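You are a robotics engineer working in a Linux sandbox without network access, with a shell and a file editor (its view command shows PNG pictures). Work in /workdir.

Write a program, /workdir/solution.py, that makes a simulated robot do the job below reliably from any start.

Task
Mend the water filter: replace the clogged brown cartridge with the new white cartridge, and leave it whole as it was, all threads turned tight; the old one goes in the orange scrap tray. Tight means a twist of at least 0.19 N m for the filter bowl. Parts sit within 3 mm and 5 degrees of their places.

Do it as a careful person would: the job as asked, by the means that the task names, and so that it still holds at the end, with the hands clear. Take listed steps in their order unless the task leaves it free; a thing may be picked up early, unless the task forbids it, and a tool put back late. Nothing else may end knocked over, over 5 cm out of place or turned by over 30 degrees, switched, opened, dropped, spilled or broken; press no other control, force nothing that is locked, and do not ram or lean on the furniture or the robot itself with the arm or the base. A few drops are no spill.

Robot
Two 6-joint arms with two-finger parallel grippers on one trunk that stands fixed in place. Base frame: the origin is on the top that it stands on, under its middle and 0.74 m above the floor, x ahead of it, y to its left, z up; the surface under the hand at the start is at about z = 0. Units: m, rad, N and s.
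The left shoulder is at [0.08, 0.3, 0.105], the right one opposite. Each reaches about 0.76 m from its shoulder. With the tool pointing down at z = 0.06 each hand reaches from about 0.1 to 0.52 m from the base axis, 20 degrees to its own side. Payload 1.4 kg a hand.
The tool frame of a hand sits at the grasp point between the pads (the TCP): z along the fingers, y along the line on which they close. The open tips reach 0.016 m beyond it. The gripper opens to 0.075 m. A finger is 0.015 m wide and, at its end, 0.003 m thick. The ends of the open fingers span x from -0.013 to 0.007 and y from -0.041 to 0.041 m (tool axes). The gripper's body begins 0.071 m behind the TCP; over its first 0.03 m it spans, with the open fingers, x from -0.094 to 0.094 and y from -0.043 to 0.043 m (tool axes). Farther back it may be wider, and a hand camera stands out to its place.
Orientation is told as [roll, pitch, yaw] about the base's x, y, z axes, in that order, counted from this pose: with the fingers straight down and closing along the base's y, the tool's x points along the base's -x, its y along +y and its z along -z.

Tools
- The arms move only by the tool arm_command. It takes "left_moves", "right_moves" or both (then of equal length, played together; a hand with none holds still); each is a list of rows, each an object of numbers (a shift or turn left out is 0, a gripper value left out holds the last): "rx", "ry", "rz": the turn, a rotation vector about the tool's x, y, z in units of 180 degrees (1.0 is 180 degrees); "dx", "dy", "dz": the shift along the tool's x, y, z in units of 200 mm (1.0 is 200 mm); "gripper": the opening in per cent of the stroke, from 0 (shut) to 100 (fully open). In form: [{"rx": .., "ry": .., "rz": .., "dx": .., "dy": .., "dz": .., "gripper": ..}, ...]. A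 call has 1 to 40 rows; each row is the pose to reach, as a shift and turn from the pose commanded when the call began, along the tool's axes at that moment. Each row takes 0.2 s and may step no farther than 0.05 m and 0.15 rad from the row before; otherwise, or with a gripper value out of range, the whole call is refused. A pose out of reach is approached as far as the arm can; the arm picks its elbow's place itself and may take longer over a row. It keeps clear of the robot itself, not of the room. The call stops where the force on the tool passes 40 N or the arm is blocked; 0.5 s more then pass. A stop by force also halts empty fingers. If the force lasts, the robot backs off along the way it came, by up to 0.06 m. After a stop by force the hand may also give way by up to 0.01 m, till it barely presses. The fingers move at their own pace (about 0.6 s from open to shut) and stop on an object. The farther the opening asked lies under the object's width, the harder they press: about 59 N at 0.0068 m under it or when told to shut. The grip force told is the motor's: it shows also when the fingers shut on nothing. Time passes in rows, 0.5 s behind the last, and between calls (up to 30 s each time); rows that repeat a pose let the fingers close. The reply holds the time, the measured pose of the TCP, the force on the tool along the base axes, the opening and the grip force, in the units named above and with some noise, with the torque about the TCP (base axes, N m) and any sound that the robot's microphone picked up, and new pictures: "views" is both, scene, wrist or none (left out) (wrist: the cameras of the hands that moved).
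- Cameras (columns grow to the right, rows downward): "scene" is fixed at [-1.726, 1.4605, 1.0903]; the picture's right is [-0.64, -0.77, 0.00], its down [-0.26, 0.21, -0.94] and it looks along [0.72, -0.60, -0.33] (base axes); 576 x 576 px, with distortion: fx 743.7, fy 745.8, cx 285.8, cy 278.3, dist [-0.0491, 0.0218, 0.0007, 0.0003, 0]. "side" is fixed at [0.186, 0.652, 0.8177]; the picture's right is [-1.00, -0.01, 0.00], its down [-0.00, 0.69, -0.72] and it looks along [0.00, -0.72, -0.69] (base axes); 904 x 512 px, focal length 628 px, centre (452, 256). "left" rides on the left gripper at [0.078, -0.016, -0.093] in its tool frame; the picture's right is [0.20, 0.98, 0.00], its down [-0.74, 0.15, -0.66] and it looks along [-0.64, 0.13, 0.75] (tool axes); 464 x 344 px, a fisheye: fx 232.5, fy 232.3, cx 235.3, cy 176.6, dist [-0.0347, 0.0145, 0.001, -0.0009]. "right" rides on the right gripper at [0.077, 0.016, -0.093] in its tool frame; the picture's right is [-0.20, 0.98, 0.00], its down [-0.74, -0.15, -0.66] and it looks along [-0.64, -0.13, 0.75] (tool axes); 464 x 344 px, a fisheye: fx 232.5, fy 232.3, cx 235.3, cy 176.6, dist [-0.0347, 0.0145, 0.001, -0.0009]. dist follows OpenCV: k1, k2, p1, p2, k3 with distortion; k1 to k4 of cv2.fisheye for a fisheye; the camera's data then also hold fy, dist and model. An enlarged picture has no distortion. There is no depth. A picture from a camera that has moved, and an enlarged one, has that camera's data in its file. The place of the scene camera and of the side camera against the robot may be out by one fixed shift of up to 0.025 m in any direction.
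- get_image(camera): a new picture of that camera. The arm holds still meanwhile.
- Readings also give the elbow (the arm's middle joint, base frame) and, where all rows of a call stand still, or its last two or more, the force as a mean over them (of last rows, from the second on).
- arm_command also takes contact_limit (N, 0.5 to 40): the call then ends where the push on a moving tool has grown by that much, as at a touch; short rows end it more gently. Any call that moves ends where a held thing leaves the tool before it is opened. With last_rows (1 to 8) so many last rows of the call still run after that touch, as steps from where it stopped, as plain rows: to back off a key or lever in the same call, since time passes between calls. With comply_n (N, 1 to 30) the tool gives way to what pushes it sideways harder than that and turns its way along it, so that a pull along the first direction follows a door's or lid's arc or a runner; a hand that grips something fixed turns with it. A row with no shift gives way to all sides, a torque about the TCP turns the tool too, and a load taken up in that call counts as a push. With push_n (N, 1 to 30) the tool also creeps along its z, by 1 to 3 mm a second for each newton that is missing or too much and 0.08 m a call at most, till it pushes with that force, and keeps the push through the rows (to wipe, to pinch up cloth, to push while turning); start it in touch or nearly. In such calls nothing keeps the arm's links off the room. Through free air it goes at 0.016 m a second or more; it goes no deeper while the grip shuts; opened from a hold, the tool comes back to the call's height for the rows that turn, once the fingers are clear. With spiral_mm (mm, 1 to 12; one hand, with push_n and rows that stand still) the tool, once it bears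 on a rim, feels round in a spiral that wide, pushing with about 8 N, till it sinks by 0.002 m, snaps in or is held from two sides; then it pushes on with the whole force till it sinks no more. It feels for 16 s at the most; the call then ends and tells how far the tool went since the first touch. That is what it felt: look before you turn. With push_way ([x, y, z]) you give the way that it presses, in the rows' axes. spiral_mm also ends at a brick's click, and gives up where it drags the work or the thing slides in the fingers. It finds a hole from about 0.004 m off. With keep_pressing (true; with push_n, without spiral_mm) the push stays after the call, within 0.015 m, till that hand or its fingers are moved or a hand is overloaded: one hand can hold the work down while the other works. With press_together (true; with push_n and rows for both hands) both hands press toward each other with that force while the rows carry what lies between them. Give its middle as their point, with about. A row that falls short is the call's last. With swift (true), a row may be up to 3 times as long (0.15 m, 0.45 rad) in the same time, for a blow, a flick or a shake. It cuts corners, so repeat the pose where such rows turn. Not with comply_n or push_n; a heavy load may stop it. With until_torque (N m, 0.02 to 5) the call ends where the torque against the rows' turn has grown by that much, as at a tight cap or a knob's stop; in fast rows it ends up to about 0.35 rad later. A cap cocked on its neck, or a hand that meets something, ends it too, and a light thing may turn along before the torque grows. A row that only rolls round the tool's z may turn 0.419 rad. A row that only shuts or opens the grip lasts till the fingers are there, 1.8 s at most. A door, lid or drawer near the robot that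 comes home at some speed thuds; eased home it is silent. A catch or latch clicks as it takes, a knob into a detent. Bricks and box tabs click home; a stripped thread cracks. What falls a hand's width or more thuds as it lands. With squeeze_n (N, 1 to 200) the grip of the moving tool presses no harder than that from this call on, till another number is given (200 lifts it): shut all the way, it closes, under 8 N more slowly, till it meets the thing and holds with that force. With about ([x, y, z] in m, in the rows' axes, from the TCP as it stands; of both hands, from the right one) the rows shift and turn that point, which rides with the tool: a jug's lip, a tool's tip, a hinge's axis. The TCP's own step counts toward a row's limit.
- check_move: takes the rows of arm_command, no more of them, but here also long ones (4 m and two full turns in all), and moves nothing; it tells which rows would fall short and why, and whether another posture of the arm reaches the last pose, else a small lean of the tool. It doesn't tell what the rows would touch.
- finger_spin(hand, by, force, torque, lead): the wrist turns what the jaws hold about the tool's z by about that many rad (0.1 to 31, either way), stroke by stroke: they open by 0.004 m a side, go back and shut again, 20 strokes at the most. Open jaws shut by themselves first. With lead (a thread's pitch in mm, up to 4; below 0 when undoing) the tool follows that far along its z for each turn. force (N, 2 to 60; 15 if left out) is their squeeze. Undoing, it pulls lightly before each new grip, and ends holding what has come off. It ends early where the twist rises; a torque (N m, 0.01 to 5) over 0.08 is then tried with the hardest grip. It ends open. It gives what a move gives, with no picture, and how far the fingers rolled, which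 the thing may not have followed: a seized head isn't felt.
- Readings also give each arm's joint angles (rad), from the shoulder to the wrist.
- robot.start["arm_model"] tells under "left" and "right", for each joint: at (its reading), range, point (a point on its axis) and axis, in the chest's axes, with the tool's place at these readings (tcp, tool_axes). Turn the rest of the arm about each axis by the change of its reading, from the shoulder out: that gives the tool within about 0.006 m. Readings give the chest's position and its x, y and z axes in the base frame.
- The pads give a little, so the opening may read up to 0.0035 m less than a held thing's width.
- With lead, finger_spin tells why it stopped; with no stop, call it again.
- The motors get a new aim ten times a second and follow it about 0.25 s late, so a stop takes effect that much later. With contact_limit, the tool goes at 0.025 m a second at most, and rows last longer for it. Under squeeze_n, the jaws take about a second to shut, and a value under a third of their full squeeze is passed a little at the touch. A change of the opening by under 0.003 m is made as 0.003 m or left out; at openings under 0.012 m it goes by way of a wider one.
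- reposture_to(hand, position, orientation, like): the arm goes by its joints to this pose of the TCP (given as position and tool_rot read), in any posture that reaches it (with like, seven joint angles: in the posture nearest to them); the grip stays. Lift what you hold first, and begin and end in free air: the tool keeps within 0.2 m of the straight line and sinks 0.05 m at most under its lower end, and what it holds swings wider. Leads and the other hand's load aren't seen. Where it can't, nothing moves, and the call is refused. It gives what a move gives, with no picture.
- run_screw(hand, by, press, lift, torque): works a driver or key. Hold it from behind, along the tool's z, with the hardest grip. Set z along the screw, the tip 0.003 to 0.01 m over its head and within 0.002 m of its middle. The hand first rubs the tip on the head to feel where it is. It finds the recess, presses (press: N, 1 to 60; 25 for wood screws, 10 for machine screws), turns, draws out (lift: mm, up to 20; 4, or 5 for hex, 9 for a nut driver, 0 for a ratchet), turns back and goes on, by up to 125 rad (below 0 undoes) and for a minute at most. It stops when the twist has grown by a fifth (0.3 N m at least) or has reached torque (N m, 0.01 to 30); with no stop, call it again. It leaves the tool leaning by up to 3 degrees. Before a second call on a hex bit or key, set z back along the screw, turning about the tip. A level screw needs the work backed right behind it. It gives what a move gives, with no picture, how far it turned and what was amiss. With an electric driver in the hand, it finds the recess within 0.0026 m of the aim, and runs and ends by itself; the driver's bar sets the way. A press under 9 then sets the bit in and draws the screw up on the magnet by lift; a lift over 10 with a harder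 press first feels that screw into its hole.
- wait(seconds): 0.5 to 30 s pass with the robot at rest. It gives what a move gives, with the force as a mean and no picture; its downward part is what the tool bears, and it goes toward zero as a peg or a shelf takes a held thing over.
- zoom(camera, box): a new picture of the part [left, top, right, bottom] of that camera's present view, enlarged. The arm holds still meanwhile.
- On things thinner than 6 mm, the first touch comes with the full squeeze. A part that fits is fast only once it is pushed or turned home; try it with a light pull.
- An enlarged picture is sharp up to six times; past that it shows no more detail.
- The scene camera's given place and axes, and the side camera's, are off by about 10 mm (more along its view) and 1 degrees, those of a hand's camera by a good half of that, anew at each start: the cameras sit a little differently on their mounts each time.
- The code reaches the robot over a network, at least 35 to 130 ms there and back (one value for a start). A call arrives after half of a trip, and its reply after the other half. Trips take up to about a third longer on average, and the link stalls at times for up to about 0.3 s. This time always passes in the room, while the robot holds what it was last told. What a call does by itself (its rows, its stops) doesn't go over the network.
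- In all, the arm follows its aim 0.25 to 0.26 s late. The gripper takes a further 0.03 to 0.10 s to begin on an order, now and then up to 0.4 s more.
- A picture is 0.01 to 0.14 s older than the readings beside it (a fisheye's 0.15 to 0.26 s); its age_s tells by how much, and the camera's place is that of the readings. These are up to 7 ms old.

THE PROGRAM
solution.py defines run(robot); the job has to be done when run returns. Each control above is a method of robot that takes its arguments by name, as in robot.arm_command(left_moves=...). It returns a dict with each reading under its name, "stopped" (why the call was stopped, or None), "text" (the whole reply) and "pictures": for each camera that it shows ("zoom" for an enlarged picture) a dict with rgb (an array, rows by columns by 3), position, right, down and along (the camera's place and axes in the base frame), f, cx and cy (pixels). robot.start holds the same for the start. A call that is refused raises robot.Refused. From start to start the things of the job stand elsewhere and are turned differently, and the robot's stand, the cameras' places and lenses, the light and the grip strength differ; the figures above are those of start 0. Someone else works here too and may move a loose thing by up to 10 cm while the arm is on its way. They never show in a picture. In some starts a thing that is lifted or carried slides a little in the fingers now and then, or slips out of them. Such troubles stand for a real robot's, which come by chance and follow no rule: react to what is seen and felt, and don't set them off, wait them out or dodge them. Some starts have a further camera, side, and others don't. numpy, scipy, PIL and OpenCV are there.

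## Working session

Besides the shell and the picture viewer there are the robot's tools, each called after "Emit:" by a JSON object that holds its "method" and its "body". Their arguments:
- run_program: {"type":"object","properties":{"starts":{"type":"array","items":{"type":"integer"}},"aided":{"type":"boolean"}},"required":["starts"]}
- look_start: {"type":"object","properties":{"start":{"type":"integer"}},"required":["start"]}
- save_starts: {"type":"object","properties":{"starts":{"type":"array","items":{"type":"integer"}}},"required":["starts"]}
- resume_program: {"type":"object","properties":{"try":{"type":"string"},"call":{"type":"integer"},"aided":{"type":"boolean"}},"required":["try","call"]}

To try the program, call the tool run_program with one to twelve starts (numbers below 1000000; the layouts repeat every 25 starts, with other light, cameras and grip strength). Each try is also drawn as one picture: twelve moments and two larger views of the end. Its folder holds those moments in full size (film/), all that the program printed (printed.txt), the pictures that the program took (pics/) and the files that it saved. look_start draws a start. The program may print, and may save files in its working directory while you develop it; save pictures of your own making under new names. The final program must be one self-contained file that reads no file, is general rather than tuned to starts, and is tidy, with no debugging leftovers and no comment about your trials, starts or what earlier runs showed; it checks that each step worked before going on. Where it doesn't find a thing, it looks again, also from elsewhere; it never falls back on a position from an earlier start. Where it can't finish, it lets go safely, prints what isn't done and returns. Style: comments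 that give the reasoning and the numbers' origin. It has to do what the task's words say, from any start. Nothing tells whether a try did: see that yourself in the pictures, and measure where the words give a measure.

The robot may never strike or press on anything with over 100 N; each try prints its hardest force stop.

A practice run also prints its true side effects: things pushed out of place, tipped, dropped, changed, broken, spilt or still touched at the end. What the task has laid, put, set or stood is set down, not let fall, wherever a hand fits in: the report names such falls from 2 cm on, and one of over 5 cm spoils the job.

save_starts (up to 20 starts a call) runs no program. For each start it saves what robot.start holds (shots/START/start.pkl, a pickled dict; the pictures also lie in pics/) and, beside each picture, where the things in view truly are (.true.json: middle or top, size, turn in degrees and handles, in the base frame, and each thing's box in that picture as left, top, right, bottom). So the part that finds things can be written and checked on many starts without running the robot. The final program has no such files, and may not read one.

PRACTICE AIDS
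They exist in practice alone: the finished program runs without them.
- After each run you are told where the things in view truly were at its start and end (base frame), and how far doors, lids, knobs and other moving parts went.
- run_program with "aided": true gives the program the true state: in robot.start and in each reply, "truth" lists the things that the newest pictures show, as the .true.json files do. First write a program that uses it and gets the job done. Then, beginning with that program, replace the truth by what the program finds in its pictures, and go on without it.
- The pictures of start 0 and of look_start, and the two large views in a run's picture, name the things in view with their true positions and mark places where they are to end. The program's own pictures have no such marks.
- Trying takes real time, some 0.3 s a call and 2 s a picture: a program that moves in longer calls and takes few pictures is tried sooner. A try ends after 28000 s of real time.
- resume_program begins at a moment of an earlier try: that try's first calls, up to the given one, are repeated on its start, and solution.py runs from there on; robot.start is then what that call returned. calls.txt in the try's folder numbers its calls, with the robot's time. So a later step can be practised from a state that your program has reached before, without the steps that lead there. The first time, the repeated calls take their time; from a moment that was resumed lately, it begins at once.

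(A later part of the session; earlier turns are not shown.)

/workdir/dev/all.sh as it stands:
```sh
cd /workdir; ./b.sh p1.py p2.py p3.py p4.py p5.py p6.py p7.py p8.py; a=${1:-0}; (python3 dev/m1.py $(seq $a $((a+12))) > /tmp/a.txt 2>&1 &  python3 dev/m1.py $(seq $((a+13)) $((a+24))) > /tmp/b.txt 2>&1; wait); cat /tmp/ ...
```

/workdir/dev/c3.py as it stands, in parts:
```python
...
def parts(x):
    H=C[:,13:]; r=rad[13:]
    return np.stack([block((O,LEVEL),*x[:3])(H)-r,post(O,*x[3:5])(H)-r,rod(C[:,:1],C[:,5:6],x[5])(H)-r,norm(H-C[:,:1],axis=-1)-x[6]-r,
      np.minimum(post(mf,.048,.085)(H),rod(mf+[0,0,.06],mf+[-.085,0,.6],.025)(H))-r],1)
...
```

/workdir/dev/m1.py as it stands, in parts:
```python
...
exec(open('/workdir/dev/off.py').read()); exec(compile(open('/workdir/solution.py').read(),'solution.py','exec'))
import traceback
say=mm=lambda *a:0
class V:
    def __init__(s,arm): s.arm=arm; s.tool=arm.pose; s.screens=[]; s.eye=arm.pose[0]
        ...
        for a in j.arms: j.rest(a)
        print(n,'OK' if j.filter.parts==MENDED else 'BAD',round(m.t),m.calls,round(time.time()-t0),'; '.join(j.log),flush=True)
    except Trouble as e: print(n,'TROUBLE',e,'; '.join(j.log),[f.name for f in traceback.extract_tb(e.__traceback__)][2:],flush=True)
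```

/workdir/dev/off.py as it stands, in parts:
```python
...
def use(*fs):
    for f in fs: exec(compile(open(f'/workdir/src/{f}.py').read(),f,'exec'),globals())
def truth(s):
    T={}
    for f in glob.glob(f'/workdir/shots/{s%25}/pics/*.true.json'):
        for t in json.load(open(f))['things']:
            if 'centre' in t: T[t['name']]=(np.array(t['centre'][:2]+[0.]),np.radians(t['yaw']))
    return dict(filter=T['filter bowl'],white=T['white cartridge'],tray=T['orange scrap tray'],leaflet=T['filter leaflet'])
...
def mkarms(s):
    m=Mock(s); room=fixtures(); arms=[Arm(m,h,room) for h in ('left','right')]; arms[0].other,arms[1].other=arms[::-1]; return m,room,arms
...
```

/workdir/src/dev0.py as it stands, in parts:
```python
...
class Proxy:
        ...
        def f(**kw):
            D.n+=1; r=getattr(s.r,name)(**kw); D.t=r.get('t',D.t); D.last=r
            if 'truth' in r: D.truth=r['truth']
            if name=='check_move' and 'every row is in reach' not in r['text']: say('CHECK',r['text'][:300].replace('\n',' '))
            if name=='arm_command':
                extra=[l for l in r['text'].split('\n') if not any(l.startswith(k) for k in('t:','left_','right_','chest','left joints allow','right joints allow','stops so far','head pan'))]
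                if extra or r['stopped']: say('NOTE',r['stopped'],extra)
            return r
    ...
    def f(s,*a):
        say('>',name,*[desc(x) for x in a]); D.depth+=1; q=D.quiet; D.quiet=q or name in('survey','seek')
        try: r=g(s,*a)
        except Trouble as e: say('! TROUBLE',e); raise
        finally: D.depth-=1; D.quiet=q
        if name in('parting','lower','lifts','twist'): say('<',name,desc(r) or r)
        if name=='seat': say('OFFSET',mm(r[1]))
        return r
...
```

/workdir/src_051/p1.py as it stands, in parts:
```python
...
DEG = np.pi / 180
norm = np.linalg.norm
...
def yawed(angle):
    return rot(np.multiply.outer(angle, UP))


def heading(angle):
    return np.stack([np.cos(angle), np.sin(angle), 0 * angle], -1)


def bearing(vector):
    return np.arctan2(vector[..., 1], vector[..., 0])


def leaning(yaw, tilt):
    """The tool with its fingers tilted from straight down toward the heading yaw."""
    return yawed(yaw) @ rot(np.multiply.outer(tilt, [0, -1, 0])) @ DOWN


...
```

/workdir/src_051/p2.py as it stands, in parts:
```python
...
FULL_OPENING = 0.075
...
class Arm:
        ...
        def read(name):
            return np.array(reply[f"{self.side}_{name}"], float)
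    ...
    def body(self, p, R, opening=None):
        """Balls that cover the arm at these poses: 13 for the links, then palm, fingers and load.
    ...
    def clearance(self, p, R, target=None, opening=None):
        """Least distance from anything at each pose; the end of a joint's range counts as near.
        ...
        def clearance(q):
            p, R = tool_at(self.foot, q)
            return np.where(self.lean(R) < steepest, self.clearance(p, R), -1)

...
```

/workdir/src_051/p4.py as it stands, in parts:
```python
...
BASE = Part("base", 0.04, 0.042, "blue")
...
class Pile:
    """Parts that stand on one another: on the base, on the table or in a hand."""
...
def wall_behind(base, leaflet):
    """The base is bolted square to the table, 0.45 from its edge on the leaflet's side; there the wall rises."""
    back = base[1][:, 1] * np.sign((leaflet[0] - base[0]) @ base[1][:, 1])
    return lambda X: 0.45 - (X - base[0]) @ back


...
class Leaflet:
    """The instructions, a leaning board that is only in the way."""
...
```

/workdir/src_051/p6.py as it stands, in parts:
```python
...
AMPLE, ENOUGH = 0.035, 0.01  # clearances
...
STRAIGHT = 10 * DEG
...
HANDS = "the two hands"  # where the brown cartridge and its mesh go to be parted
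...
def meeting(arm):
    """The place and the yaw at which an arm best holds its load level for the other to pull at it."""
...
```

```bash
cd /workdir; cat > src/audit.py <<'E'

AUDIT={}
_play0=play
def play(moves,gripper=None,**options):
    import traceback as tb
    names=[f.name for f in tb.extract_stack()]; top=next((n for n in names if n in('take','set_aside','scrap','stack','pull_apart','unscrew','tighten','survey','seek','recover','clear_hands')),'')
    for a,poses in moves.items():
        c,r,_=a.body(np.array([p for p,R in poses]),np.array([R for p,R in poses]))
        for key,d in a.room.items():
            if key=='unseen': continue
            name=key if isinstance(key,str) else key.name; fixed=name in('wall','mast','mast foot','leaflet')
            gaps=d(c[:,1:])-r[1:]
            for part,g in (('link',gaps[:,:12]),('hand',gaps[:,12:] if fixed else None)):
                if g is not None and g.min()<AUDIT.get((part,name),(9,))[0]: AUDIT[part,name]=(g.min(),a.side[0],top,'travel' in names)
    return _play0(moves,gripper,**options)
def audit(lim=0.015):
    s=' | '.join('%s-%s %.0f %s %s%s'%(k[0],k[1][:7],v[0]*1000,v[1],v[2],'*'*v[3]) for k,v in sorted(AUDIT.items(),key=lambda kv:kv[1][0]) if v[0]<lim); AUDIT.clear(); return s
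E
python3 - <<'E'
s=open('/workdir/dev/m1.py').read()
s=s.replace("import traceback\n","import traceback\nexec(open('/workdir/src/audit.py').read())\n")
s=s.replace("round(time.time()-t0),'; '.join(j.log),flush=True)","round(time.time()-t0),'; '.join(j.log) if __import__('os').environ.get('LOG') else audit(),flush=True)")
open('/workdir/dev/m1.py','w').write(s)
E
time sh dev/all.sh 0
```

```text
0 OK 513 243 16 
1 OK 415 213 10 hand-wall -177 r set_ | hand-leaflet -28 r set_ | link-wall -4 r pull_apart
2 OK 422 215 9 hand-leaflet -38 r set_ | link-wall -4 r pull_apart | hand-wall 9 r survey*
3 OK 516 289 12 hand-mast fo 13 l
4 OK 487 276 6 
5 OK 518 289 35 
6 OK 435 212 9 
7 OK 526 293 13 
8 OK 484 275 7 
9 OK 486 277 13 
10 OK 494 278 16 
11 OK 513 289 11 
12 OK 519 289 10 hand-mast fo 0 r set_
13 OK 473 226 12 
14 OK 513 244 18 hand-mast fo -42 r set_
15 OK 513 289 12 
16 OK 499 287 8 
17 OK 543 295 23 
18 OK 495 228 55 
19 OK 521 289 32 
20 OK 491 277 13 
21 OK 511 289 10 
22 OK 490 277 17 
23 OK 500 278 11 
24 OK 483 276 7 
real	3m39.735s
user	6m21.753s
sys	0m0.819s
```

```bash
cd /workdir; cat > dev/q21.py <<'E'
import sys
exec(open('/workdir/dev/off.py').read()); use('p1','p2','p3','p4','p5','p6')
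for n in (1,2,0,3):
    m,room,arms=mkarms(n); T=truth(n)
    F=Pile([BASE],(T['filter'][0],yawed(T['filter'][1]))); L=Leaflet(); L.pose=(T['leaflet'][0],yawed(T['leaflet'][1])); room[F]=F.body(); room[L]=L.body(); room['wall']=wall_behind(F.pose,L.pose)
    arm=arms[1]
    grid=np.array(list(itertools.product(np.arange(0.12,0.37,0.04),np.arange(-.15,.16,.05),(.2,.25,.3,.35,.4),(0,-20,20,-40,40))))
    yaws=bearing(arm.other.foot-arm.foot)+grid[:,3]*DEG; clear=AMPLE*2; parts=[]
    for hand,yaw in ((arm,yaws),(arm.other,yaws+np.pi)):
        for back in (0.02,0.07,0.12):
            c=hand.clearance(grid[:,:3]-back*heading(yaw),leaning(yaw,90*DEG+STRAIGHT),HANDS,FULL_OPENING); parts.append(c); clear=np.minimum(clear,c)
    sc=clear-0.02*norm(grid[:,:3]-[0.18,0,0.28],axis=1)-1e-4*abs(grid[:,3])
    print(n,'old',meeting(arm))
    for k in np.argsort(-sc)[:8]: print('  ',grid[k],'%.3f'%clear[k],(np.array(parts)[:,k]*1000).round())
E
python3 dev/q21.py
```

```text
1 old (array([0.2 , 0.  , 0.35]), np.float64(1.5707963267948966))
   [0.2 0.  0.4 0. ] 0.007 [16.  7. 14. 91. 53. 14.]
   [0.24 0.   0.4  0.  ] -0.012 [ 46.  41. -12.  74.  43. -12.]
   [0.2  0.   0.35 0.  ] -0.016 [  6.  -2. -16.  91.  53. -16.]
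   [0.16 0.   0.4  0.  ] -0.024 [ -8. -24.  17. 109.  72.  18.]
   [0.28 0.   0.4  0.  ] -0.028 [ 62.  36. -28.  62.  36. -28.]
   [0.16 0.   0.35 0.  ] -0.037 [-20. -37.  12.  96.  72.  18.]
   [0.32 0.   0.4  0.  ] -0.037 [ 54.  31. -37.  54.  31. -37.]
   [0.36 0.   0.4  0.  ] -0.041 [ 47.  28. -41.  47.  28. -41.]
2 old (array([0.2 , 0.  , 0.35]), np.float64(1.5707963267948966))
   [0.2 0.  0.4 0. ] 0.007 [16.  7. 14. 91. 53. 14.]
   [0.24 0.   0.4  0.  ] -0.012 [ 46.  41. -12.  74.  43. -12.]
   [0.2  0.   0.35 0.  ] -0.016 [  6.  -2. -16.  91.  53. -16.]
   [0.16 0.   0.4  0.  ] -0.024 [ -8. -24.  17. 109.  72.  18.]
   [0.28 0.   0.4  0.  ] -0.028 [ 58.  36. -28.  62.  36. -28.]
   [0.16 0.   0.35 0.  ] -0.037 [-20. -37.  12.  96.  72.  18.]
   [0.32 0.   0.4  0.  ] -0.037 [ 53.  31. -37.  54.  31. -37.]
   [0.36 0.   0.4  0.  ] -0.041 [ 47.  28. -41.  47.  28. -41.]
0 old (array([0.16, 0.  , 0.35]), np.float64(1.5707963267948966))
   [0.16 0.   0.35 0.  ] 0.018 [96. 72. 18. 96. 72. 18.]
   [0.16 0.   0.4  0.  ] 0.018 [109.  72.  18. 109.  72.  18.]
   [0.2 0.  0.4 0. ] 0.014 [91. 53. 14. 91. 53. 14.]
   [0.12 0.   0.3  0.  ] 0.011 [63. 46. 11. 63. 46. 11.]
   [0.12 0.   0.35 0.  ] 0.011 [89. 46. 11. 89. 46. 11.]
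   [0.12 0.   0.4  0.  ] 0.011 [102.  46.  11. 102.  46.  11.]
   [0.12 0.   0.25 0.  ] 0.004 [33. 29.  4. 33. 29.  4.]
   [0.16 0.   0.3  0.  ] -0.002 [65. 56. -2. 65. 56. -2.]
3 old (array([0.16, 0.  , 0.35]), np.float64(1.5707963267948966))
   [0.16 0.   0.35 0.  ] 0.018 [96. 72. 18. 96. 72. 18.]
   [0.16 0.   0.4  0.  ] 0.018 [109.  72.  18. 109.  72.  18.]
   [0.2 0.  0.4 0. ] 0.014 [91. 53. 14. 91. 53. 14.]
   [0.12 0.   0.3  0.  ] 0.011 [63. 46. 11. 63. 46. 11.]
   [0.12 0.   0.35 0.  ] 0.011 [89. 46. 11. 89. 46. 11.]
   [0.12 0.   0.4  0.  ] 0.011 [102.  46.  11. 102.  46.  11.]
   [0.12 0.   0.25 0.  ] 0.004 [33. 29.  4. 33. 29.  4.]
   [0.16 0.   0.3  0.  ] -0.002 [65. 56. -2. 65. 56. -2.]
```

```bash
cd /workdir; sed -i 's/np.arange(0.12,0.37,0.04),np.arange(-.15,.16,.05),(.2,.25,.3,.35,.4),(0,-20,20,-40,40)/np.arange(0.12,0.3,0.02),np.arange(-.06,.07,.02),(.3,.35,.4,.45,.5),(0,-10,10,-5,5)/; s/(0.02,0.07,0.12)/(0.02,0.065,0.11)/; s/(1,2,0,3)/(1,0)/; s/\[:8\]/[:22]/' dev/q21.py; python3 dev/q21.py; grep -A2 "> pull_apart" runs/04*/dev.txt runs/05*/dev.txt | grep " \. " | awk '{print $1,$5,$8,$9,$10}' | sed 's/runs.//; s/.dev.txt-//' | column -c 200 | head -20
```

```text
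1 old (array([0.2 , 0.  , 0.35]), np.float64(1.5707963267948966))
   [0.18 0.   0.5  0.  ] 0.024 [44. 29. 24. 84. 66. 24.]
   [0.2  0.   0.45 0.  ] 0.021 [32. 21. 22. 91. 58. 22.]
   [0.22 0.   0.4  0.  ] 0.020 [30. 23. 20. 82. 51. 20.]
   [0.2 0.  0.5 0. ] 0.022 [55. 42. 22. 83. 58. 22.]
   [0.22 0.   0.45 0.  ] 0.020 [45. 36. 20. 82. 51. 20.]
   [0.24 0.   0.4  0.  ] 0.019 [46. 40. 19. 74. 46. 19.]
   [0.2  0.02 0.35 5.  ] 0.018 [31. 18. 23. 96. 60. 18.]
   [0.22 0.   0.5  0.  ] 0.020 [67. 51. 20. 81. 51. 20.]
   [0.26 0.   0.4  0.  ] 0.019 [63. 42. 19. 68. 42. 19.]
   [0.24 0.   0.45 0.  ] 0.019 [59. 46. 19. 74. 46. 19.]
   [0.2  0.02 0.4  5.  ] 0.018 [37. 25. 23. 99. 60. 18.]
   [0.22 0.02 0.4  5.  ] 0.018 [52. 43. 21. 89. 53. 18.]
   [0.26 0.   0.45 0.  ] 0.019 [68. 42. 19. 68. 42. 19.]
   [ 0.24 -0.02  0.4  -5.  ] 0.018 [27. 25. 18. 67. 42. 20.]
   [0.24 0.02 0.4  5.  ] 0.018 [67. 42. 20. 80. 49. 18.]
   [0.24 0.   0.5  0.  ] 0.019 [74. 46. 19. 74. 46. 19.]
   [0.28 0.   0.45 0.  ] 0.018 [62. 38. 18. 62. 38. 18.]
   [0.22 0.   0.35 0.  ] 0.016 [23. 16. 20. 82. 51. 20.]
   [ 0.22 -0.02  0.45 -5.  ] 0.018 [28. 23. 18. 74. 47. 21.]
   [0.22 0.02 0.45 5.  ] 0.018 [65. 47. 21. 89. 53. 18.]
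   [0.2  0.02 0.45 5.  ] 0.018 [51. 39. 23. 99. 60. 18.]
   [0.26 0.   0.5  0.  ] 0.019 [68. 42. 19. 68. 42. 19.]
0 old (array([0.16, 0.  , 0.35]), np.float64(1.5707963267948966))
   [0.14 0.   0.3  0.  ] 0.031 [64. 58. 31. 64. 58. 31.]
   [0.14 0.   0.35 0.  ] 0.031 [95. 73. 31. 95. 73. 31.]
   [0.14 0.   0.4  0.  ] 0.031 [107.  73.  31. 107.  73.  31.]
   [0.14 0.   0.45 0.  ] 0.031 [111.  73.  31. 111.  73.  31.]
   [0.14 0.   0.5  0.  ] 0.031 [85. 73. 31. 85. 73. 31.]
   [0.16 0.   0.3  0.  ] 0.027 [65. 57. 27. 65. 57. 27.]
   [0.16 0.   0.35 0.  ] 0.027 [96. 77. 27. 96. 77. 27.]
   [0.16 0.   0.4  0.  ] 0.027 [109.  77.  27. 109.  77.  27.]
   [0.18 0.   0.3  0.  ] 0.024 [67. 58. 24. 67. 58. 24.]
   [0.16 0.   0.45 0.  ] 0.027 [112.  77.  27. 112.  77.  27.]
   [0.18 0.   0.35 0.  ] 0.024 [98. 66. 24. 98. 66. 24.]
   [0.16 0.   0.5  0.  ] 0.027 [85. 77. 27. 85. 77. 27.]
   [0.18 0.   0.4  0.  ] 0.024 [102.  66.  24. 102.  66.  24.]
   [0.2  0.   0.35 0.  ] 0.022 [91. 58. 22. 91. 58. 22.]
   [0.18 0.   0.45 0.  ] 0.024 [102.  66.  24. 102.  66.  24.]
   [0.2 0.  0.4 0. ] 0.022 [91. 58. 22. 91. 58. 22.]
   [0.18 0.   0.5  0.  ] 0.024 [84. 66. 24. 84. 66. 24.]
   [0.22 0.   0.35 0.  ] 0.020 [82. 51. 20. 82. 51. 20.]
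   [0.2  0.   0.45 0.  ] 0.022 [91. 58. 22. 91. 58. 22.]
   [0.22 0.   0.4  0.  ] 0.020 [82. 51. 20. 82. 51. 20.]
   [0.2 0.  0.5 0. ] 0.022 [83. 58. 22. 83. 58. 22.]
   [0.22 0.   0.45 0.  ] 0.020 [82. 51. 20. 82. 51. 20.]bash: column: command not found
```

```bash
cd /workdir && ls && wc -l src/p*.py && grep -n "def meeting" -A60 src/p6.py
```

```text
b.sh
d.sh
dev
pics
resume.txt
runs
shots
solution.py
src
src_030
src_031
src_035
src_036
src_041
src_043
src_050
src_051
start0
summ.py
  170 src/p1.py
  312 src/p2.py
  227 src/p3.py
  152 src/p4.py
  111 src/p5.py
  100 src/p6.py
  293 src/p7.py
  448 src/p8.py
   13 src/probe.py
 1826 total
89:def meeting(arm):
90-    """The place and the yaw at which an arm best holds its load level for the other to pull at it."""
91-    xs, ys, zs, turns = np.arange(0.12, 0.3, 0.04), (0, -0.05, 0.05), (0.25, 0.3, 0.35), (0, -20, 20)
92-    grid = np.array(list(itertools.product(xs, ys, zs, turns)))
93-    yaws = bearing(arm.other.foot - arm.foot) + grid[:, 3] * DEG
94-    clear = AMPLE * 2
95-    for hand, yaw in ((arm, yaws), (arm.other, yaws + np.pi)):
96-        for back in (0.02, 0.07, 0.12):
97-            pose = grid[:, :3] - back * heading(yaw), leaning(yaw, 90 * DEG + STRAIGHT)
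98-            clear = np.minimum(clear, hand.clearance(*pose, HANDS, FULL_OPENING))
99-    k = np.argmax(clear - 0.02 * norm(grid[:, :3] - [0.18, 0, 0.28], axis=1) - 1e-4 * abs(grid[:, 3]))
100-    return grid[k, :3], yaws[k]
```

```bash
cd /workdir && cat src/p8.py
```

```text
    # ---------------------------------------------------------- handling

    def rest(self, arm):
        if len(arm.line(arm.rest, 0.005)) > 1:
            arm.travel(arm.rest)

    def steer(self, arm, thing, seen, goal, tolerance):
        """Moves the hand until a picture shows it at goal(seen). Returns the thing's pose as last seen."""
        def miss():
            point, (p, R) = arm.held.pose[0] if arm.held else PINCH, goal(seen)
            off = (p - arm.pose[0] + (R - arm.pose[1]) @ point) @ seen[1]
            return np.hypot(norm(off * [1, 1, 0.3 if arm.held else 1]), 0.02 * norm(rotvec(R @ arm.pose[1].T)))

        for attempt in range(8):
            if miss() < tolerance:
                break
            # Where the play in the joints makes the hand overshoot, whole steps would hunt round the goal.
            arm.glide(goal(seen) if attempt < 3 else between(arm.pose, goal(seen), 3)[1])
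            seen = self.sight(arm, thing, seen)
        if miss() > tolerance + (0.0015 if arm.held and BOWL not in arm.held.parts else 0.003):
            raise Trouble(f"the {arm.side} hand stays {miss():.4f} m off its place at the {thing.name}")
        return seen

    def sight(self, arm, thing, seen):
        view = self.look(arm, thing)
        if arm.held:
            self.measure_load(view)
        return self.follow(view, thing, seen)

    def close_in(self, arm, pile, seen, slot, back):
        """From that far back, brings the open fingers round a pile until it is at slot in tool axes."""
        R = arm.aim[1]
        for left in [back] + [stage for stage in (0.05, 0.02, 0) if stage < back - 0.02]:
            seen = self.steer(arm, pile, seen, lambda at: backed(mated(slot, at, R), left), 0.0015 + 0.05 * left)
            arm.way_out = backed(arm.aim, back - left)
        return seen

    def approach(self, arm, pile, level, hold, yaw, back):
        """Sets the open hand for a hold on the parts from that level up. Returns the pile's pose as seen."""
        self.rest(arm.other)
        arm.grip(FULL_OPENING)
        goal = shifted(grasp(hold, yaw), pile.pose[0] + level * UP)
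        arm.travel(backed(goal, back))
        seen = self.find(arm, pile, np.clip(arm.clearance(*goal, pile, FULL_OPENING), ENOUGH, 0.025))
        return self.close_in(arm, pile, seen, raised(inverse(grasp(hold, 0)), -level), back)

    def clasp(self, arm, width, squeeze):
        """The pads give by up to 0.0035, and the knob is 0.003 wider across its corners."""
        arm.grip(0, squeeze)
        if not -0.005 < arm.gap - width < 0.004:
            raise Trouble(f"the {arm.side} fingers shut to {arm.gap:.4f} m where {width:.4f} m was due")

    def withdraw(self, arm, opening=FULL_OPENING):
        """Takes the strain off the wrist, so that it doesn't spring, then opens and draws back."""
        arm.play([arm.pose])
        arm.grip(opening)
        arm.held = None
        arm.back_out()

    def take(self, pile, parts, arm, hold, yaw):
        """Grips parts, lifts them clear of their pile, and sees what has come up."""
        level, back, lift = pile.level(parts[0]), stand_off(parts, hold), lift_of(parts, pile)
        seen = self.approach(arm, pile, level, hold, yaw, back)
        self.clasp(arm, 2 * Pile(parts).reach, SQUEEZE)
        seen = self.sight(arm, pile, seen)
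        start, whole = arm.pose, compose(inverse(arm.pose), seen)
        heights = np.linspace(0, lift, int(lift / 0.028) + 1)[1:]  # the bowl has only 0.003 to spare round the stack
        arm.nudge(shifted(start, heights[0] * seen[1][:, 2]), 0.004)
        risen = arm.pose[0][2] - start[0][2]
        slipped = arm.misses(Pile(parts))
        load = parts if slipped else None
        if not slipped and risen > 0.7 * heights[0]:
            load = self.parting(self.look(arm, pile), pile, parts, seen, whole)
        if not load:
            self.lower(arm, risen)
            self.screwed = pile is self.filter and parts[0] is BOWL
            raise Trouble(f"the {parts[0].name} didn't come up")
        lifted = pile.level(load[0])
        arm.held, arm.way_out = Pile(load, raised(whole, lifted)), shifted(start, lift * seen[1][:, 2])
        arm.hold, arm.stance = Hold(hold.height + level - lifted, hold.tilt), yawed(-yaw) @ seen[1]
        del pile.parts[-len(load):]
        if pile.parts:
            self.place(pile, pile.pose)
        else:
            self.forget(pile)
        if slipped:
            raise Trouble(f"the {parts[0].name} slipped out")
        for height in heights[:-1]:
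            seen = self.centre(arm, pile, seen, lifted + height, start[1], 0.002)
        if len(heights) > 1:
            arm.glide(shifted(arm.pose, heights[0] * seen[1][:, 2]))
        arm.way_out = None

    def parting(self, view, pile, parts, seen, whole):
        """What came up and sits well in the hand: the parts meant, a mesh without its cartridge, or None.

        A cartridge's edges are faint in the shade of its mesh, so one that has stayed behind has to show clearly.
        """
        def fit(some, pose, spread):
            return view.fit(Pile(some).shape(), pose, spread, Pile(some).pivot) if some else Sight(pose, 0, 0)

        screens, choices = view.screens, [(evidence(fit(pile.parts, seen, likely(0.002, 0.015))), None)]
        for load, doubt in [(parts, 0)] + [([LOWER_MESH], 0.045)] * (parts[1:] == [LOWER_MESH]):
            view.screens = screens
            came = fit(load, compose(view.tool, raised(whole, pile.level(load[0]))), likely(0.002, 0.015))
            view.screens = screens + [(Pile(load).screen(), came.pose)]
            stayed = fit(pile.parts[:-len(load)], seen, likely(0.005, 0.08))
            choices.append((evidence(came, stayed) - doubt, load if came.match > 0.55 else None))
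        return max(choices, key=lambda choice: choice[0])[1]

    def centre(self, arm, pile, seen, height, R, tolerance):
        """Brings the load's underside onto a pile's axis at that height."""
        return self.steer(arm, pile, seen, lambda at: mated(arm.held.pose, raised(at, height), R), tolerance)

    def hover(self, arm, place, yaw):
        """Carries the load until its underside is at place."""
        self.rest(arm.other)
        arm.travel(mated(arm.underside(), (place, yawed(yaw) @ arm.stance), leaning(yaw, arm.hold.tilt)))

    def lower(self, arm, depth):
        """Goes down until the load stands, and returns how far that was.

        Then the reading no longer follows, or the force rises. In free air the lag changes by under 0.005.
        """
        heights, forces, lag = [arm.pose[0][2]], [arm.force[2]], arm.pose[0] - arm.aim[0]
        while heights[0] - heights[-1] < depth and norm(arm.pose[0] - arm.aim[0] - lag) < 0.007:
            stopped = arm.play([shifted(arm.aim, -0.0025 * UP)])
            heights.append(arm.pose[0][2])
            forces.append(arm.force[2])
            if stopped:
                raise Trouble(f"the {arm.side} hand was stopped on its way down: {stopped}")
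            if len(heights) > 3 and (heights[-4] - heights[-1] < 0.0025 or forces[-1] > np.median(forces[:-1]) + 7):
                break
        return heights[0] - heights[-1]

    def set_aside(self, arm):
        """Stands the load on the table. That works by feel, so also with a load that has slid out of sight."""
        pile = arm.held
        place, yaw = self.free_place(arm, pile.parts, arm.hold)
        self.hover(arm, place + 0.045 * UP, yaw)
        self.measure_load(self.look(arm), needed=False)
        above = mated(arm.underside(), (place + 0.045 * UP, yawed(yaw) @ arm.stance), arm.aim[1])
        arm.glide(shifted(above, -0.01 * UP))
        depth = self.lower(arm, 0.06)
        self.measure_load(self.look(arm), needed=False)
        foot = compose(arm.pose, arm.underside())[0]
        # The readings are up to 0.025 out, or more if place after place seems too high.
        if depth >= 0.06 or foot[2] > 0.025 + 0.01 * self.failures:
            self.places = self.places[norm((self.places - place)[:, :2], axis=1) > 0.07]
            arm.glide(above)
            raise Trouble(f"the place meant for the {pile.name} isn't bare table")
        self.piles.append(pile)
        self.room_to_press *= 0.5 if pile.parts == [WHITE] else 1  # it won't get much better than this
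        self.place(pile, (foot * [1, 1, 0], LEVEL))
        arm.way_out = backed(arm.pose, stand_off(pile.parts, arm.hold))
        self.withdraw(arm)
        self.find(arm, pile)

    def scrap(self, arm, yaw):
        self.hover(arm, self.tray.pose[0] + 0.055 * UP, yaw)
        seen, arm.way_out = self.find(arm, self.tray), arm.aim
        for height in (0.055, self.tray.floor + 0.022):  # one that has fallen over has its spigot on the underside
            arm.glide(mated(arm.underside(), raised(seen, height), arm.aim[1]))
            seen = self.sight(arm, self.tray, seen)
        if not 0.005 < self.lower(arm, 0.035) < 0.035:
            raise Trouble("the tray's floor isn't where it was seen")
        arm.way_out = backed(arm.pose, 0.06)
        self.withdraw(arm, 0.066)  # the tray is only 0.11 wide

    def stack(self, arm, target, yaw):
        """Puts the load on a pile: centres it over the spigot by sight, lowers it and sees that it is home."""
        parts = arm.held.parts
        level, lift = Pile(target.parts + parts).level(parts[0]), lift_of(parts, target)
        # A hand that tilts far has its camera near the bowl's rim, and sees the stack only from further back.
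        back = np.interp(arm.hold.tilt, [30 * DEG, 45 * DEG], [0, 0.07]) * heading(yaw) * (BOWL in parts)
        self.hover(arm, target.pose[0] + (level + lift) * UP - back, yaw)
        R, seen = arm.aim[1], self.find(arm, target)
        seen, arm.way_out = self.centre(arm, target, seen, level + lift, R, 0.003), arm.aim
        # A step down can overshoot by a fifth of its length, so the last before the spigot is short.
        for height in np.linspace(lift, 0.021, int(lift / 0.027) + 1)[1:]:
            seen = self.centre(arm, target, seen, level + height, R, 0.002)
        seen = self.centre(arm, target, seen, level + 0.012, R, 0.001)
        for allowance in np.linspace(0.002, SPIGOT / 2, 4):  # the height is measured to about 0.001
            seen, offset = self.seat(arm, target, seen, level, R)
            if offset[2] < allowance and (parts == [LOWER_MESH] or norm(offset[:2]) < 0.003):
                break
            arm.glide(shifted(arm.pose, (0.012 - offset[2]) * seen[1][:, 2]))
            seen = self.centre(arm, target, self.sight(arm, target, seen), level + 0.012, R, 0.0006)
        else:
            raise Trouble(f"the {parts[0].name} doesn't go home on the {target.name}")
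        target.parts += parts
        self.place(target, target.pose)
        arm.way_out = backed(arm.pose, stand_off(parts, arm.hold))
        self.withdraw(arm)
        if target is self.filter and parts != [BOWL]:
            self.inspect(arm, Pile(parts))
        self.find(arm, target)

    def inspect(self, arm, load):
        """Sees that parts still sit square on the filter once let go. Cocked ones are gripped again as they stand."""
        view = self.look(arm, self.filter)
        place = raised(first_sight(view, self.filter).pose, self.filter.level(load.parts[0]))
        sight = view.fit_widely(load.shape(), place, likely(0.005, 0.1), load.pivot)
        there = sight.match > load.least_match
        if there and norm(swing(place[1][:, 2], sight.pose[1][:, 2])) < 5 * DEG:
            return
        del self.filter.parts[-len(load.parts):]
        self.place(self.filter, self.filter.pose)
        self.mislay(load, place[0])
        if there:
            seen = self.close_in(arm, load, sight.pose, inverse(grasp(arm.hold, 0)), stand_off(load.parts, arm.hold))
            self.clasp(arm, 2 * load.reach, SQUEEZE)
            load.pose = compose(inverse(arm.pose), self.sight(arm, load, seen))
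            self.forget(load)
            arm.held, arm.way_out = load, shifted(arm.pose, lift_of(load.parts, self.filter) * UP)
        raise Trouble(f"the {load.name} didn't stay square on the filter")

    def seat(self, arm, target, seen, level, R):
        """Goes down until the load rests. Returns the pile as last seen, and how far the load is off its seat."""
        for _ in range(3):
            arm.nudge(mated(arm.held.pose, raised(seen, level - 0.0015), R), 0.002)
            if arm.held.parts == [LOWER_MESH]:  # it hides its cartridge, so the depth has to tell
                self.press(arm, -seen[1][:, 2])
            else:
                seen = self.sight(arm, target, seen)
            offset = compose(inverse(raised(seen, level)), compose(arm.pose, arm.held.pose))[0]
            if not 0.001 < offset[2] < SPIGOT / 2:  # it is home, or stands on the spigot
                break
        return seen, offset

    def press(self, arm, way):
        """A push fit takes up to 25 N. The reading may be 5 N out, and a step adds up to 5 N."""
        arm.grip(0, 200)
        for _ in range(25):
            if arm.play([shifted(arm.aim, 0.0015 * way)]) or -arm.force @ way > 30:
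                arm.play([arm.pose])
                return
        raise Trouble("the mesh meets nothing to press on")

    def pull_apart(self, arm):
        """The other hand takes the brown cartridge from below, and the two pull it off the mesh."""
        other, (middle, yaw) = arm.other, meeting(arm)
        self.rest(other)
        lying = middle + 0.015 * heading(yaw), leaning(yaw, -90 * DEG)  # with its underside toward the other arm
        arm.travel(mated(arm.held.pose, lying, leaning(yaw, 90 * DEG + STRAIGHT)))
        self.measure_load(self.look(arm))
        pair = Pile(arm.held.parts, compose(arm.pose, arm.held.pose))
        slot = compose(inverse(grasp(FROM_BELOW, 0)), UPSIDE_DOWN)
        other.grip(FULL_OPENING)
        other.travel(backed(mated(slot, pair.pose, leaning(yaw + np.pi, 90 * DEG + STRAIGHT)), 0.075))
        other.way_out = other.aim
        seen = self.close_in(other, pair, self.offered(arm, pair), slot, 0.075)
        self.clasp(other, 2 * BROWN.radius, 200)
        arm.grip(0, 200)
        slot = compose(inverse(other.pose), self.sight(other, pair, seen))
        ways = {arm: arm.pose[1] @ arm.held.pose[1][:, 2], other: -other.pose[1] @ slot[1][:, 2]}
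        starts, pulls = {hand: hand.pose for hand in ways}, np.linspace(0.002, 0.03, 15)
        play({hand: [shifted(hand.aim, way * pull) for pull in pulls] for hand, way in ways.items()})
        play({hand: [hand.pose] for hand in ways})  # with the strain off, the readings tell how far the parts are apart
        parted = sum((hand.pose[0] - starts[hand][0]) @ way for hand, way in ways.items())
        if parted < 2 * SPIGOT or other.misses(pair):
            raise Trouble("the brown cartridge didn't come away in the other hand")
        other.held, other.hold, other.stance, other.way_out = Pile([BROWN], slot), FROM_BELOW, LEVEL, None
        arm.shed(BROWN)
        for hand in ways:
            hand.grip(0, SQUEEZE)
        play({hand: hand.line(shifted(hand.aim, 0.03 * way)) for hand, way in ways.items()})
        for hand in ways:
            self.measure_load(self.look(hand))

    def offered(self, arm, pair):
        """The pose of cartridge and mesh as the other hand sees them. Only that one sees if the cartridge has gone."""
        view, mesh = self.look(arm.other), Pile([LOWER_MESH], raised(pair.pose, BROWN.height))
        both, bare = (view.fit_widely(it.shape(), it.pose, likely(0.012, 0.06), it.pivot) for it in (pair, mesh))
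        if both.match > 0.56:  # a true fit gives over 0.65, one on a bare mesh up to 0.45
            return both.pose
        if bare.match < 0.6:
            raise Trouble("the brown cartridge can't be made out from the other hand")
        arm.shed(BROWN)
        self.mislay(Pile([BROWN]), pair.pose[0])
        raise Moved("the brown cartridge has fallen off the mesh")

    # --------------------------------------------------------- the thread

    def strokes(self, way):
        """Works the knob like a ratchet, counter-clockwise (way 1) or clockwise (-1).

        Each time that the knob is freshly gripped, yields the arm, the filter as seen and the angle to turn by.
        """
        arm, hold, yaw, angle = ratchet(self.arms, self.filter)
        seen = self.approach(arm, self.filter, self.filter.level(BOWL), hold, yaw + angle * (way < 0), 0.06)
        R, self.drift = arm.aim[1], np.zeros(3)
        while True:
            self.clasp(arm, KNOB, SQUEEZE)
            start, loose = arm.aim, self.filter.loose
            yield arm, seen, way * angle
            arm.play([arm.pose])
            arm.grip(KNOB + 0.02)
            axis = seen[1][:, 2]
            start = shifted(start, (self.filter.loose - loose) * axis)
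            back = arc(arm.aim, seen, rotvec(start[1] @ arm.aim[1].T) @ axis, 0.12)
            # The way back is 0.004 higher, or the open tips would drag the cap along.
            arm.play([shifted(pose, 0.004 * axis) for pose in bent(back, start[0] - back[-1][0])] + [start])
            arm.way_out = backed(start, 0.06)
            slot = raised(inverse(grasp(hold, 0)), -self.filter.level(BOWL))
            seen = self.sight(arm, self.filter, seen)
            seen = self.steer(arm, self.filter, seen, lambda at: mated(slot, at, R), 0.003)

    def turn(self, arm, seen, angle, step, **options):
        """One stroke, along the thread. Returns whether it was stopped, and how far it went.

        Where the knob pulls the hand off its arc, the next stroke allows for that: a strained thread binds.
        """
        R, strain, axis = arm.pose[1], arm.pose[0] - arm.aim[0], seen[1][:, 2]
        poses = bent(arc(arm.aim, seen, angle, step), PITCH * angle / (2 * np.pi) * axis + self.drift)
        stopped = arm.play(poses[1:], **options)
        if not stopped:
            self.drift = (self.drift + 0.7 * (arm.pose[0] - arm.aim[0] - strain)).clip(-0.008, 0.008)
        turned = rotvec(arm.pose[1] @ R.T) @ axis
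        self.filter.loose = np.clip(self.filter.loose + PITCH * turned / (2 * np.pi), 0, THREAD)
        arm.way_out = backed(arm.pose, 0.06)
        return stopped, abs(turned)

    def lifts(self, arm, seen):
        """A light pull: a bowl in its thread rises by under 0.003, a free one by nearly all of it."""
        arm.play([arm.pose])
        start, axis = arm.pose, seen[1][:, 2]
        arm.play(arm.line(shifted(start, 0.007 * axis), 0.004))
        rise = (arm.pose[0] - start[0]) @ axis
        arm.nudge(shifted(start, -0.0015 * axis), 0.004)  # right back down, so that it doesn't drop when let go
        return rise > 0.0035

    def unscrew(self):
        total, free = 0.0, 0
        for arm, seen, angle in self.strokes(1):
            total += self.turn(arm, seen, angle, 0.12)[1]
            free = free + 1 if self.filter.loose > 0.85 * THREAD and self.lifts(arm, seen) else 0
            if free == 2:
                break
            if total > 12 * np.pi:
                raise Trouble("the bowl doesn't come off its thread")
        self.screwed = False
        self.withdraw(arm)

    def twist(self, arm, seen):
        """Winds up the wrist in small steps. Returns the greatest twist that the bowl stands still against."""
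        greatest = 0.0
        for _ in range(10):
            arm.play(arc(arm.aim, seen, -2 * DEG, 1)[-1:] * 3)
            greatest = max(greatest, (arm.torque + np.cross(arm.pose[0] - seen[0], arm.force)) @ seen[1][:, 2])
            if greatest > TIGHT:
                break
        return greatest

    def tighten(self):
        self.screwed, total = True, 0.0
        for arm, seen, angle in self.strokes(-1):
            arm.play([shifted(arm.aim, -0.002 * seen[1][:, 2])])  # a light push starts the thread
            stopped, turned = self.turn(arm, seen, angle, 0.06, until_torque=0.3)
            total += turned
            if stopped and turned < 20 * DEG and self.twist(arm, seen) > TIGHT:
                break
            if total > 12 * np.pi:
                raise Trouble("the bowl doesn't come tight")
        self.withdraw(arm)
        if self.filter.loose > THREAD / 2:
            self.unscrew()
            raise Trouble("the bowl binds before the end of its thread")

    # ----------------------------------------------------------- mishaps

    def recover(self):
        """After a failed step: takes the hands out of their work, and notes what they have lost."""
        for arm in sorted(self.arms, key=lambda arm: bool(arm.held)):
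            if arm.held and arm.misses(arm.held):
                self.lose(arm)
            elif arm.way_out and arm.held:
                arm.back_out()
            elif arm.way_out:
                self.withdraw(arm)

    def lose(self, arm):
        """The load has slipped out. It is astray, unless a picture shows it on the pile that it was just over."""
        lost, arm.held, foot = arm.held, None, compose(arm.pose, arm.held.pose)[0]
        under = [pile for pile in self.piles if norm((foot - seat_on(pile, lost.parts)) * [1, 1, 0.15]) < 0.04]
        self.mislay(lost, foot)
        arm.way_out = backed(arm.pose, 0.06 if under or arm.way_out else 0)
        self.withdraw(arm)
        for pile in under[:1]:
            view, both = self.look(arm, pile), Pile(pile.parts + lost.parts, pile.pose)
            if evidence(first_sight(view, both)) > evidence(first_sight(view, pile)):
                self.forget(lost)
                pile.parts += lost.parts
                self.place(pile, pile.pose)

    def work(self):
        """Goes from step to step. A thing that has moved calls for a new plan; a failure also for a new way."""
        for _ in range(MAX_STEPS):
            try:
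                self.recover()
                while self.astray:
                    self.seek(min(self.astray, key=lambda thing: thing.name))
                if self.step():
                    return
                self.failures = self.replans = 0
            except Moved as trouble:
                self.replans += 1
                if self.replans > MAX_REPLANS:
                    raise
                print(f"Planning anew: {trouble}.")
            except (Trouble, self.robot.Refused) as trouble:
                self.failures += 1
                if self.failures > MAX_FAILURES:
                    raise
                print(f"Trying again: {trouble}.")
                for arm in self.arms:
                    arm.failed.append(arm.joints(arm.pose))
        raise Trouble("the job takes too many steps")

    def clear_hands(self):
        """Sets down whatever is still held, and takes the hands away."""
        for arm in self.arms * 3:
            try:
                self.recover()
                if arm.held:
                    self.set_aside(arm)
                self.rest(arm)
            except (Trouble, self.robot.Refused) as trouble:
                print(f"The {arm.side} hand isn't clear yet: {trouble}.")

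    def undone(self):
        at_hand = [part for pile in self.piles + [arm.held for arm in self.arms if arm.held] for part in pile.parts]
        missing = [part.name for part in MENDED if part not in self.filter.parts]
        state = f"the filter lacks the {', '.join(missing)}" if missing else "the bowl isn't tight"
        return state + "; the brown cartridge isn't in the tray" * (BROWN in at_hand)


def run(robot):
    job = Job(robot)
    try:
        job.survey()
        job.work()
        brown = "slipped out and wasn't seen again, so it may not be in" if job.vanished else "is in"
        print(f"The filter is whole and tight. The brown cartridge {brown} the tray.")
    except (Trouble, robot.Refused) as trouble:
        print(f"Not done, since {trouble}: {job.undone()}.")
    job.clear_hands()
```

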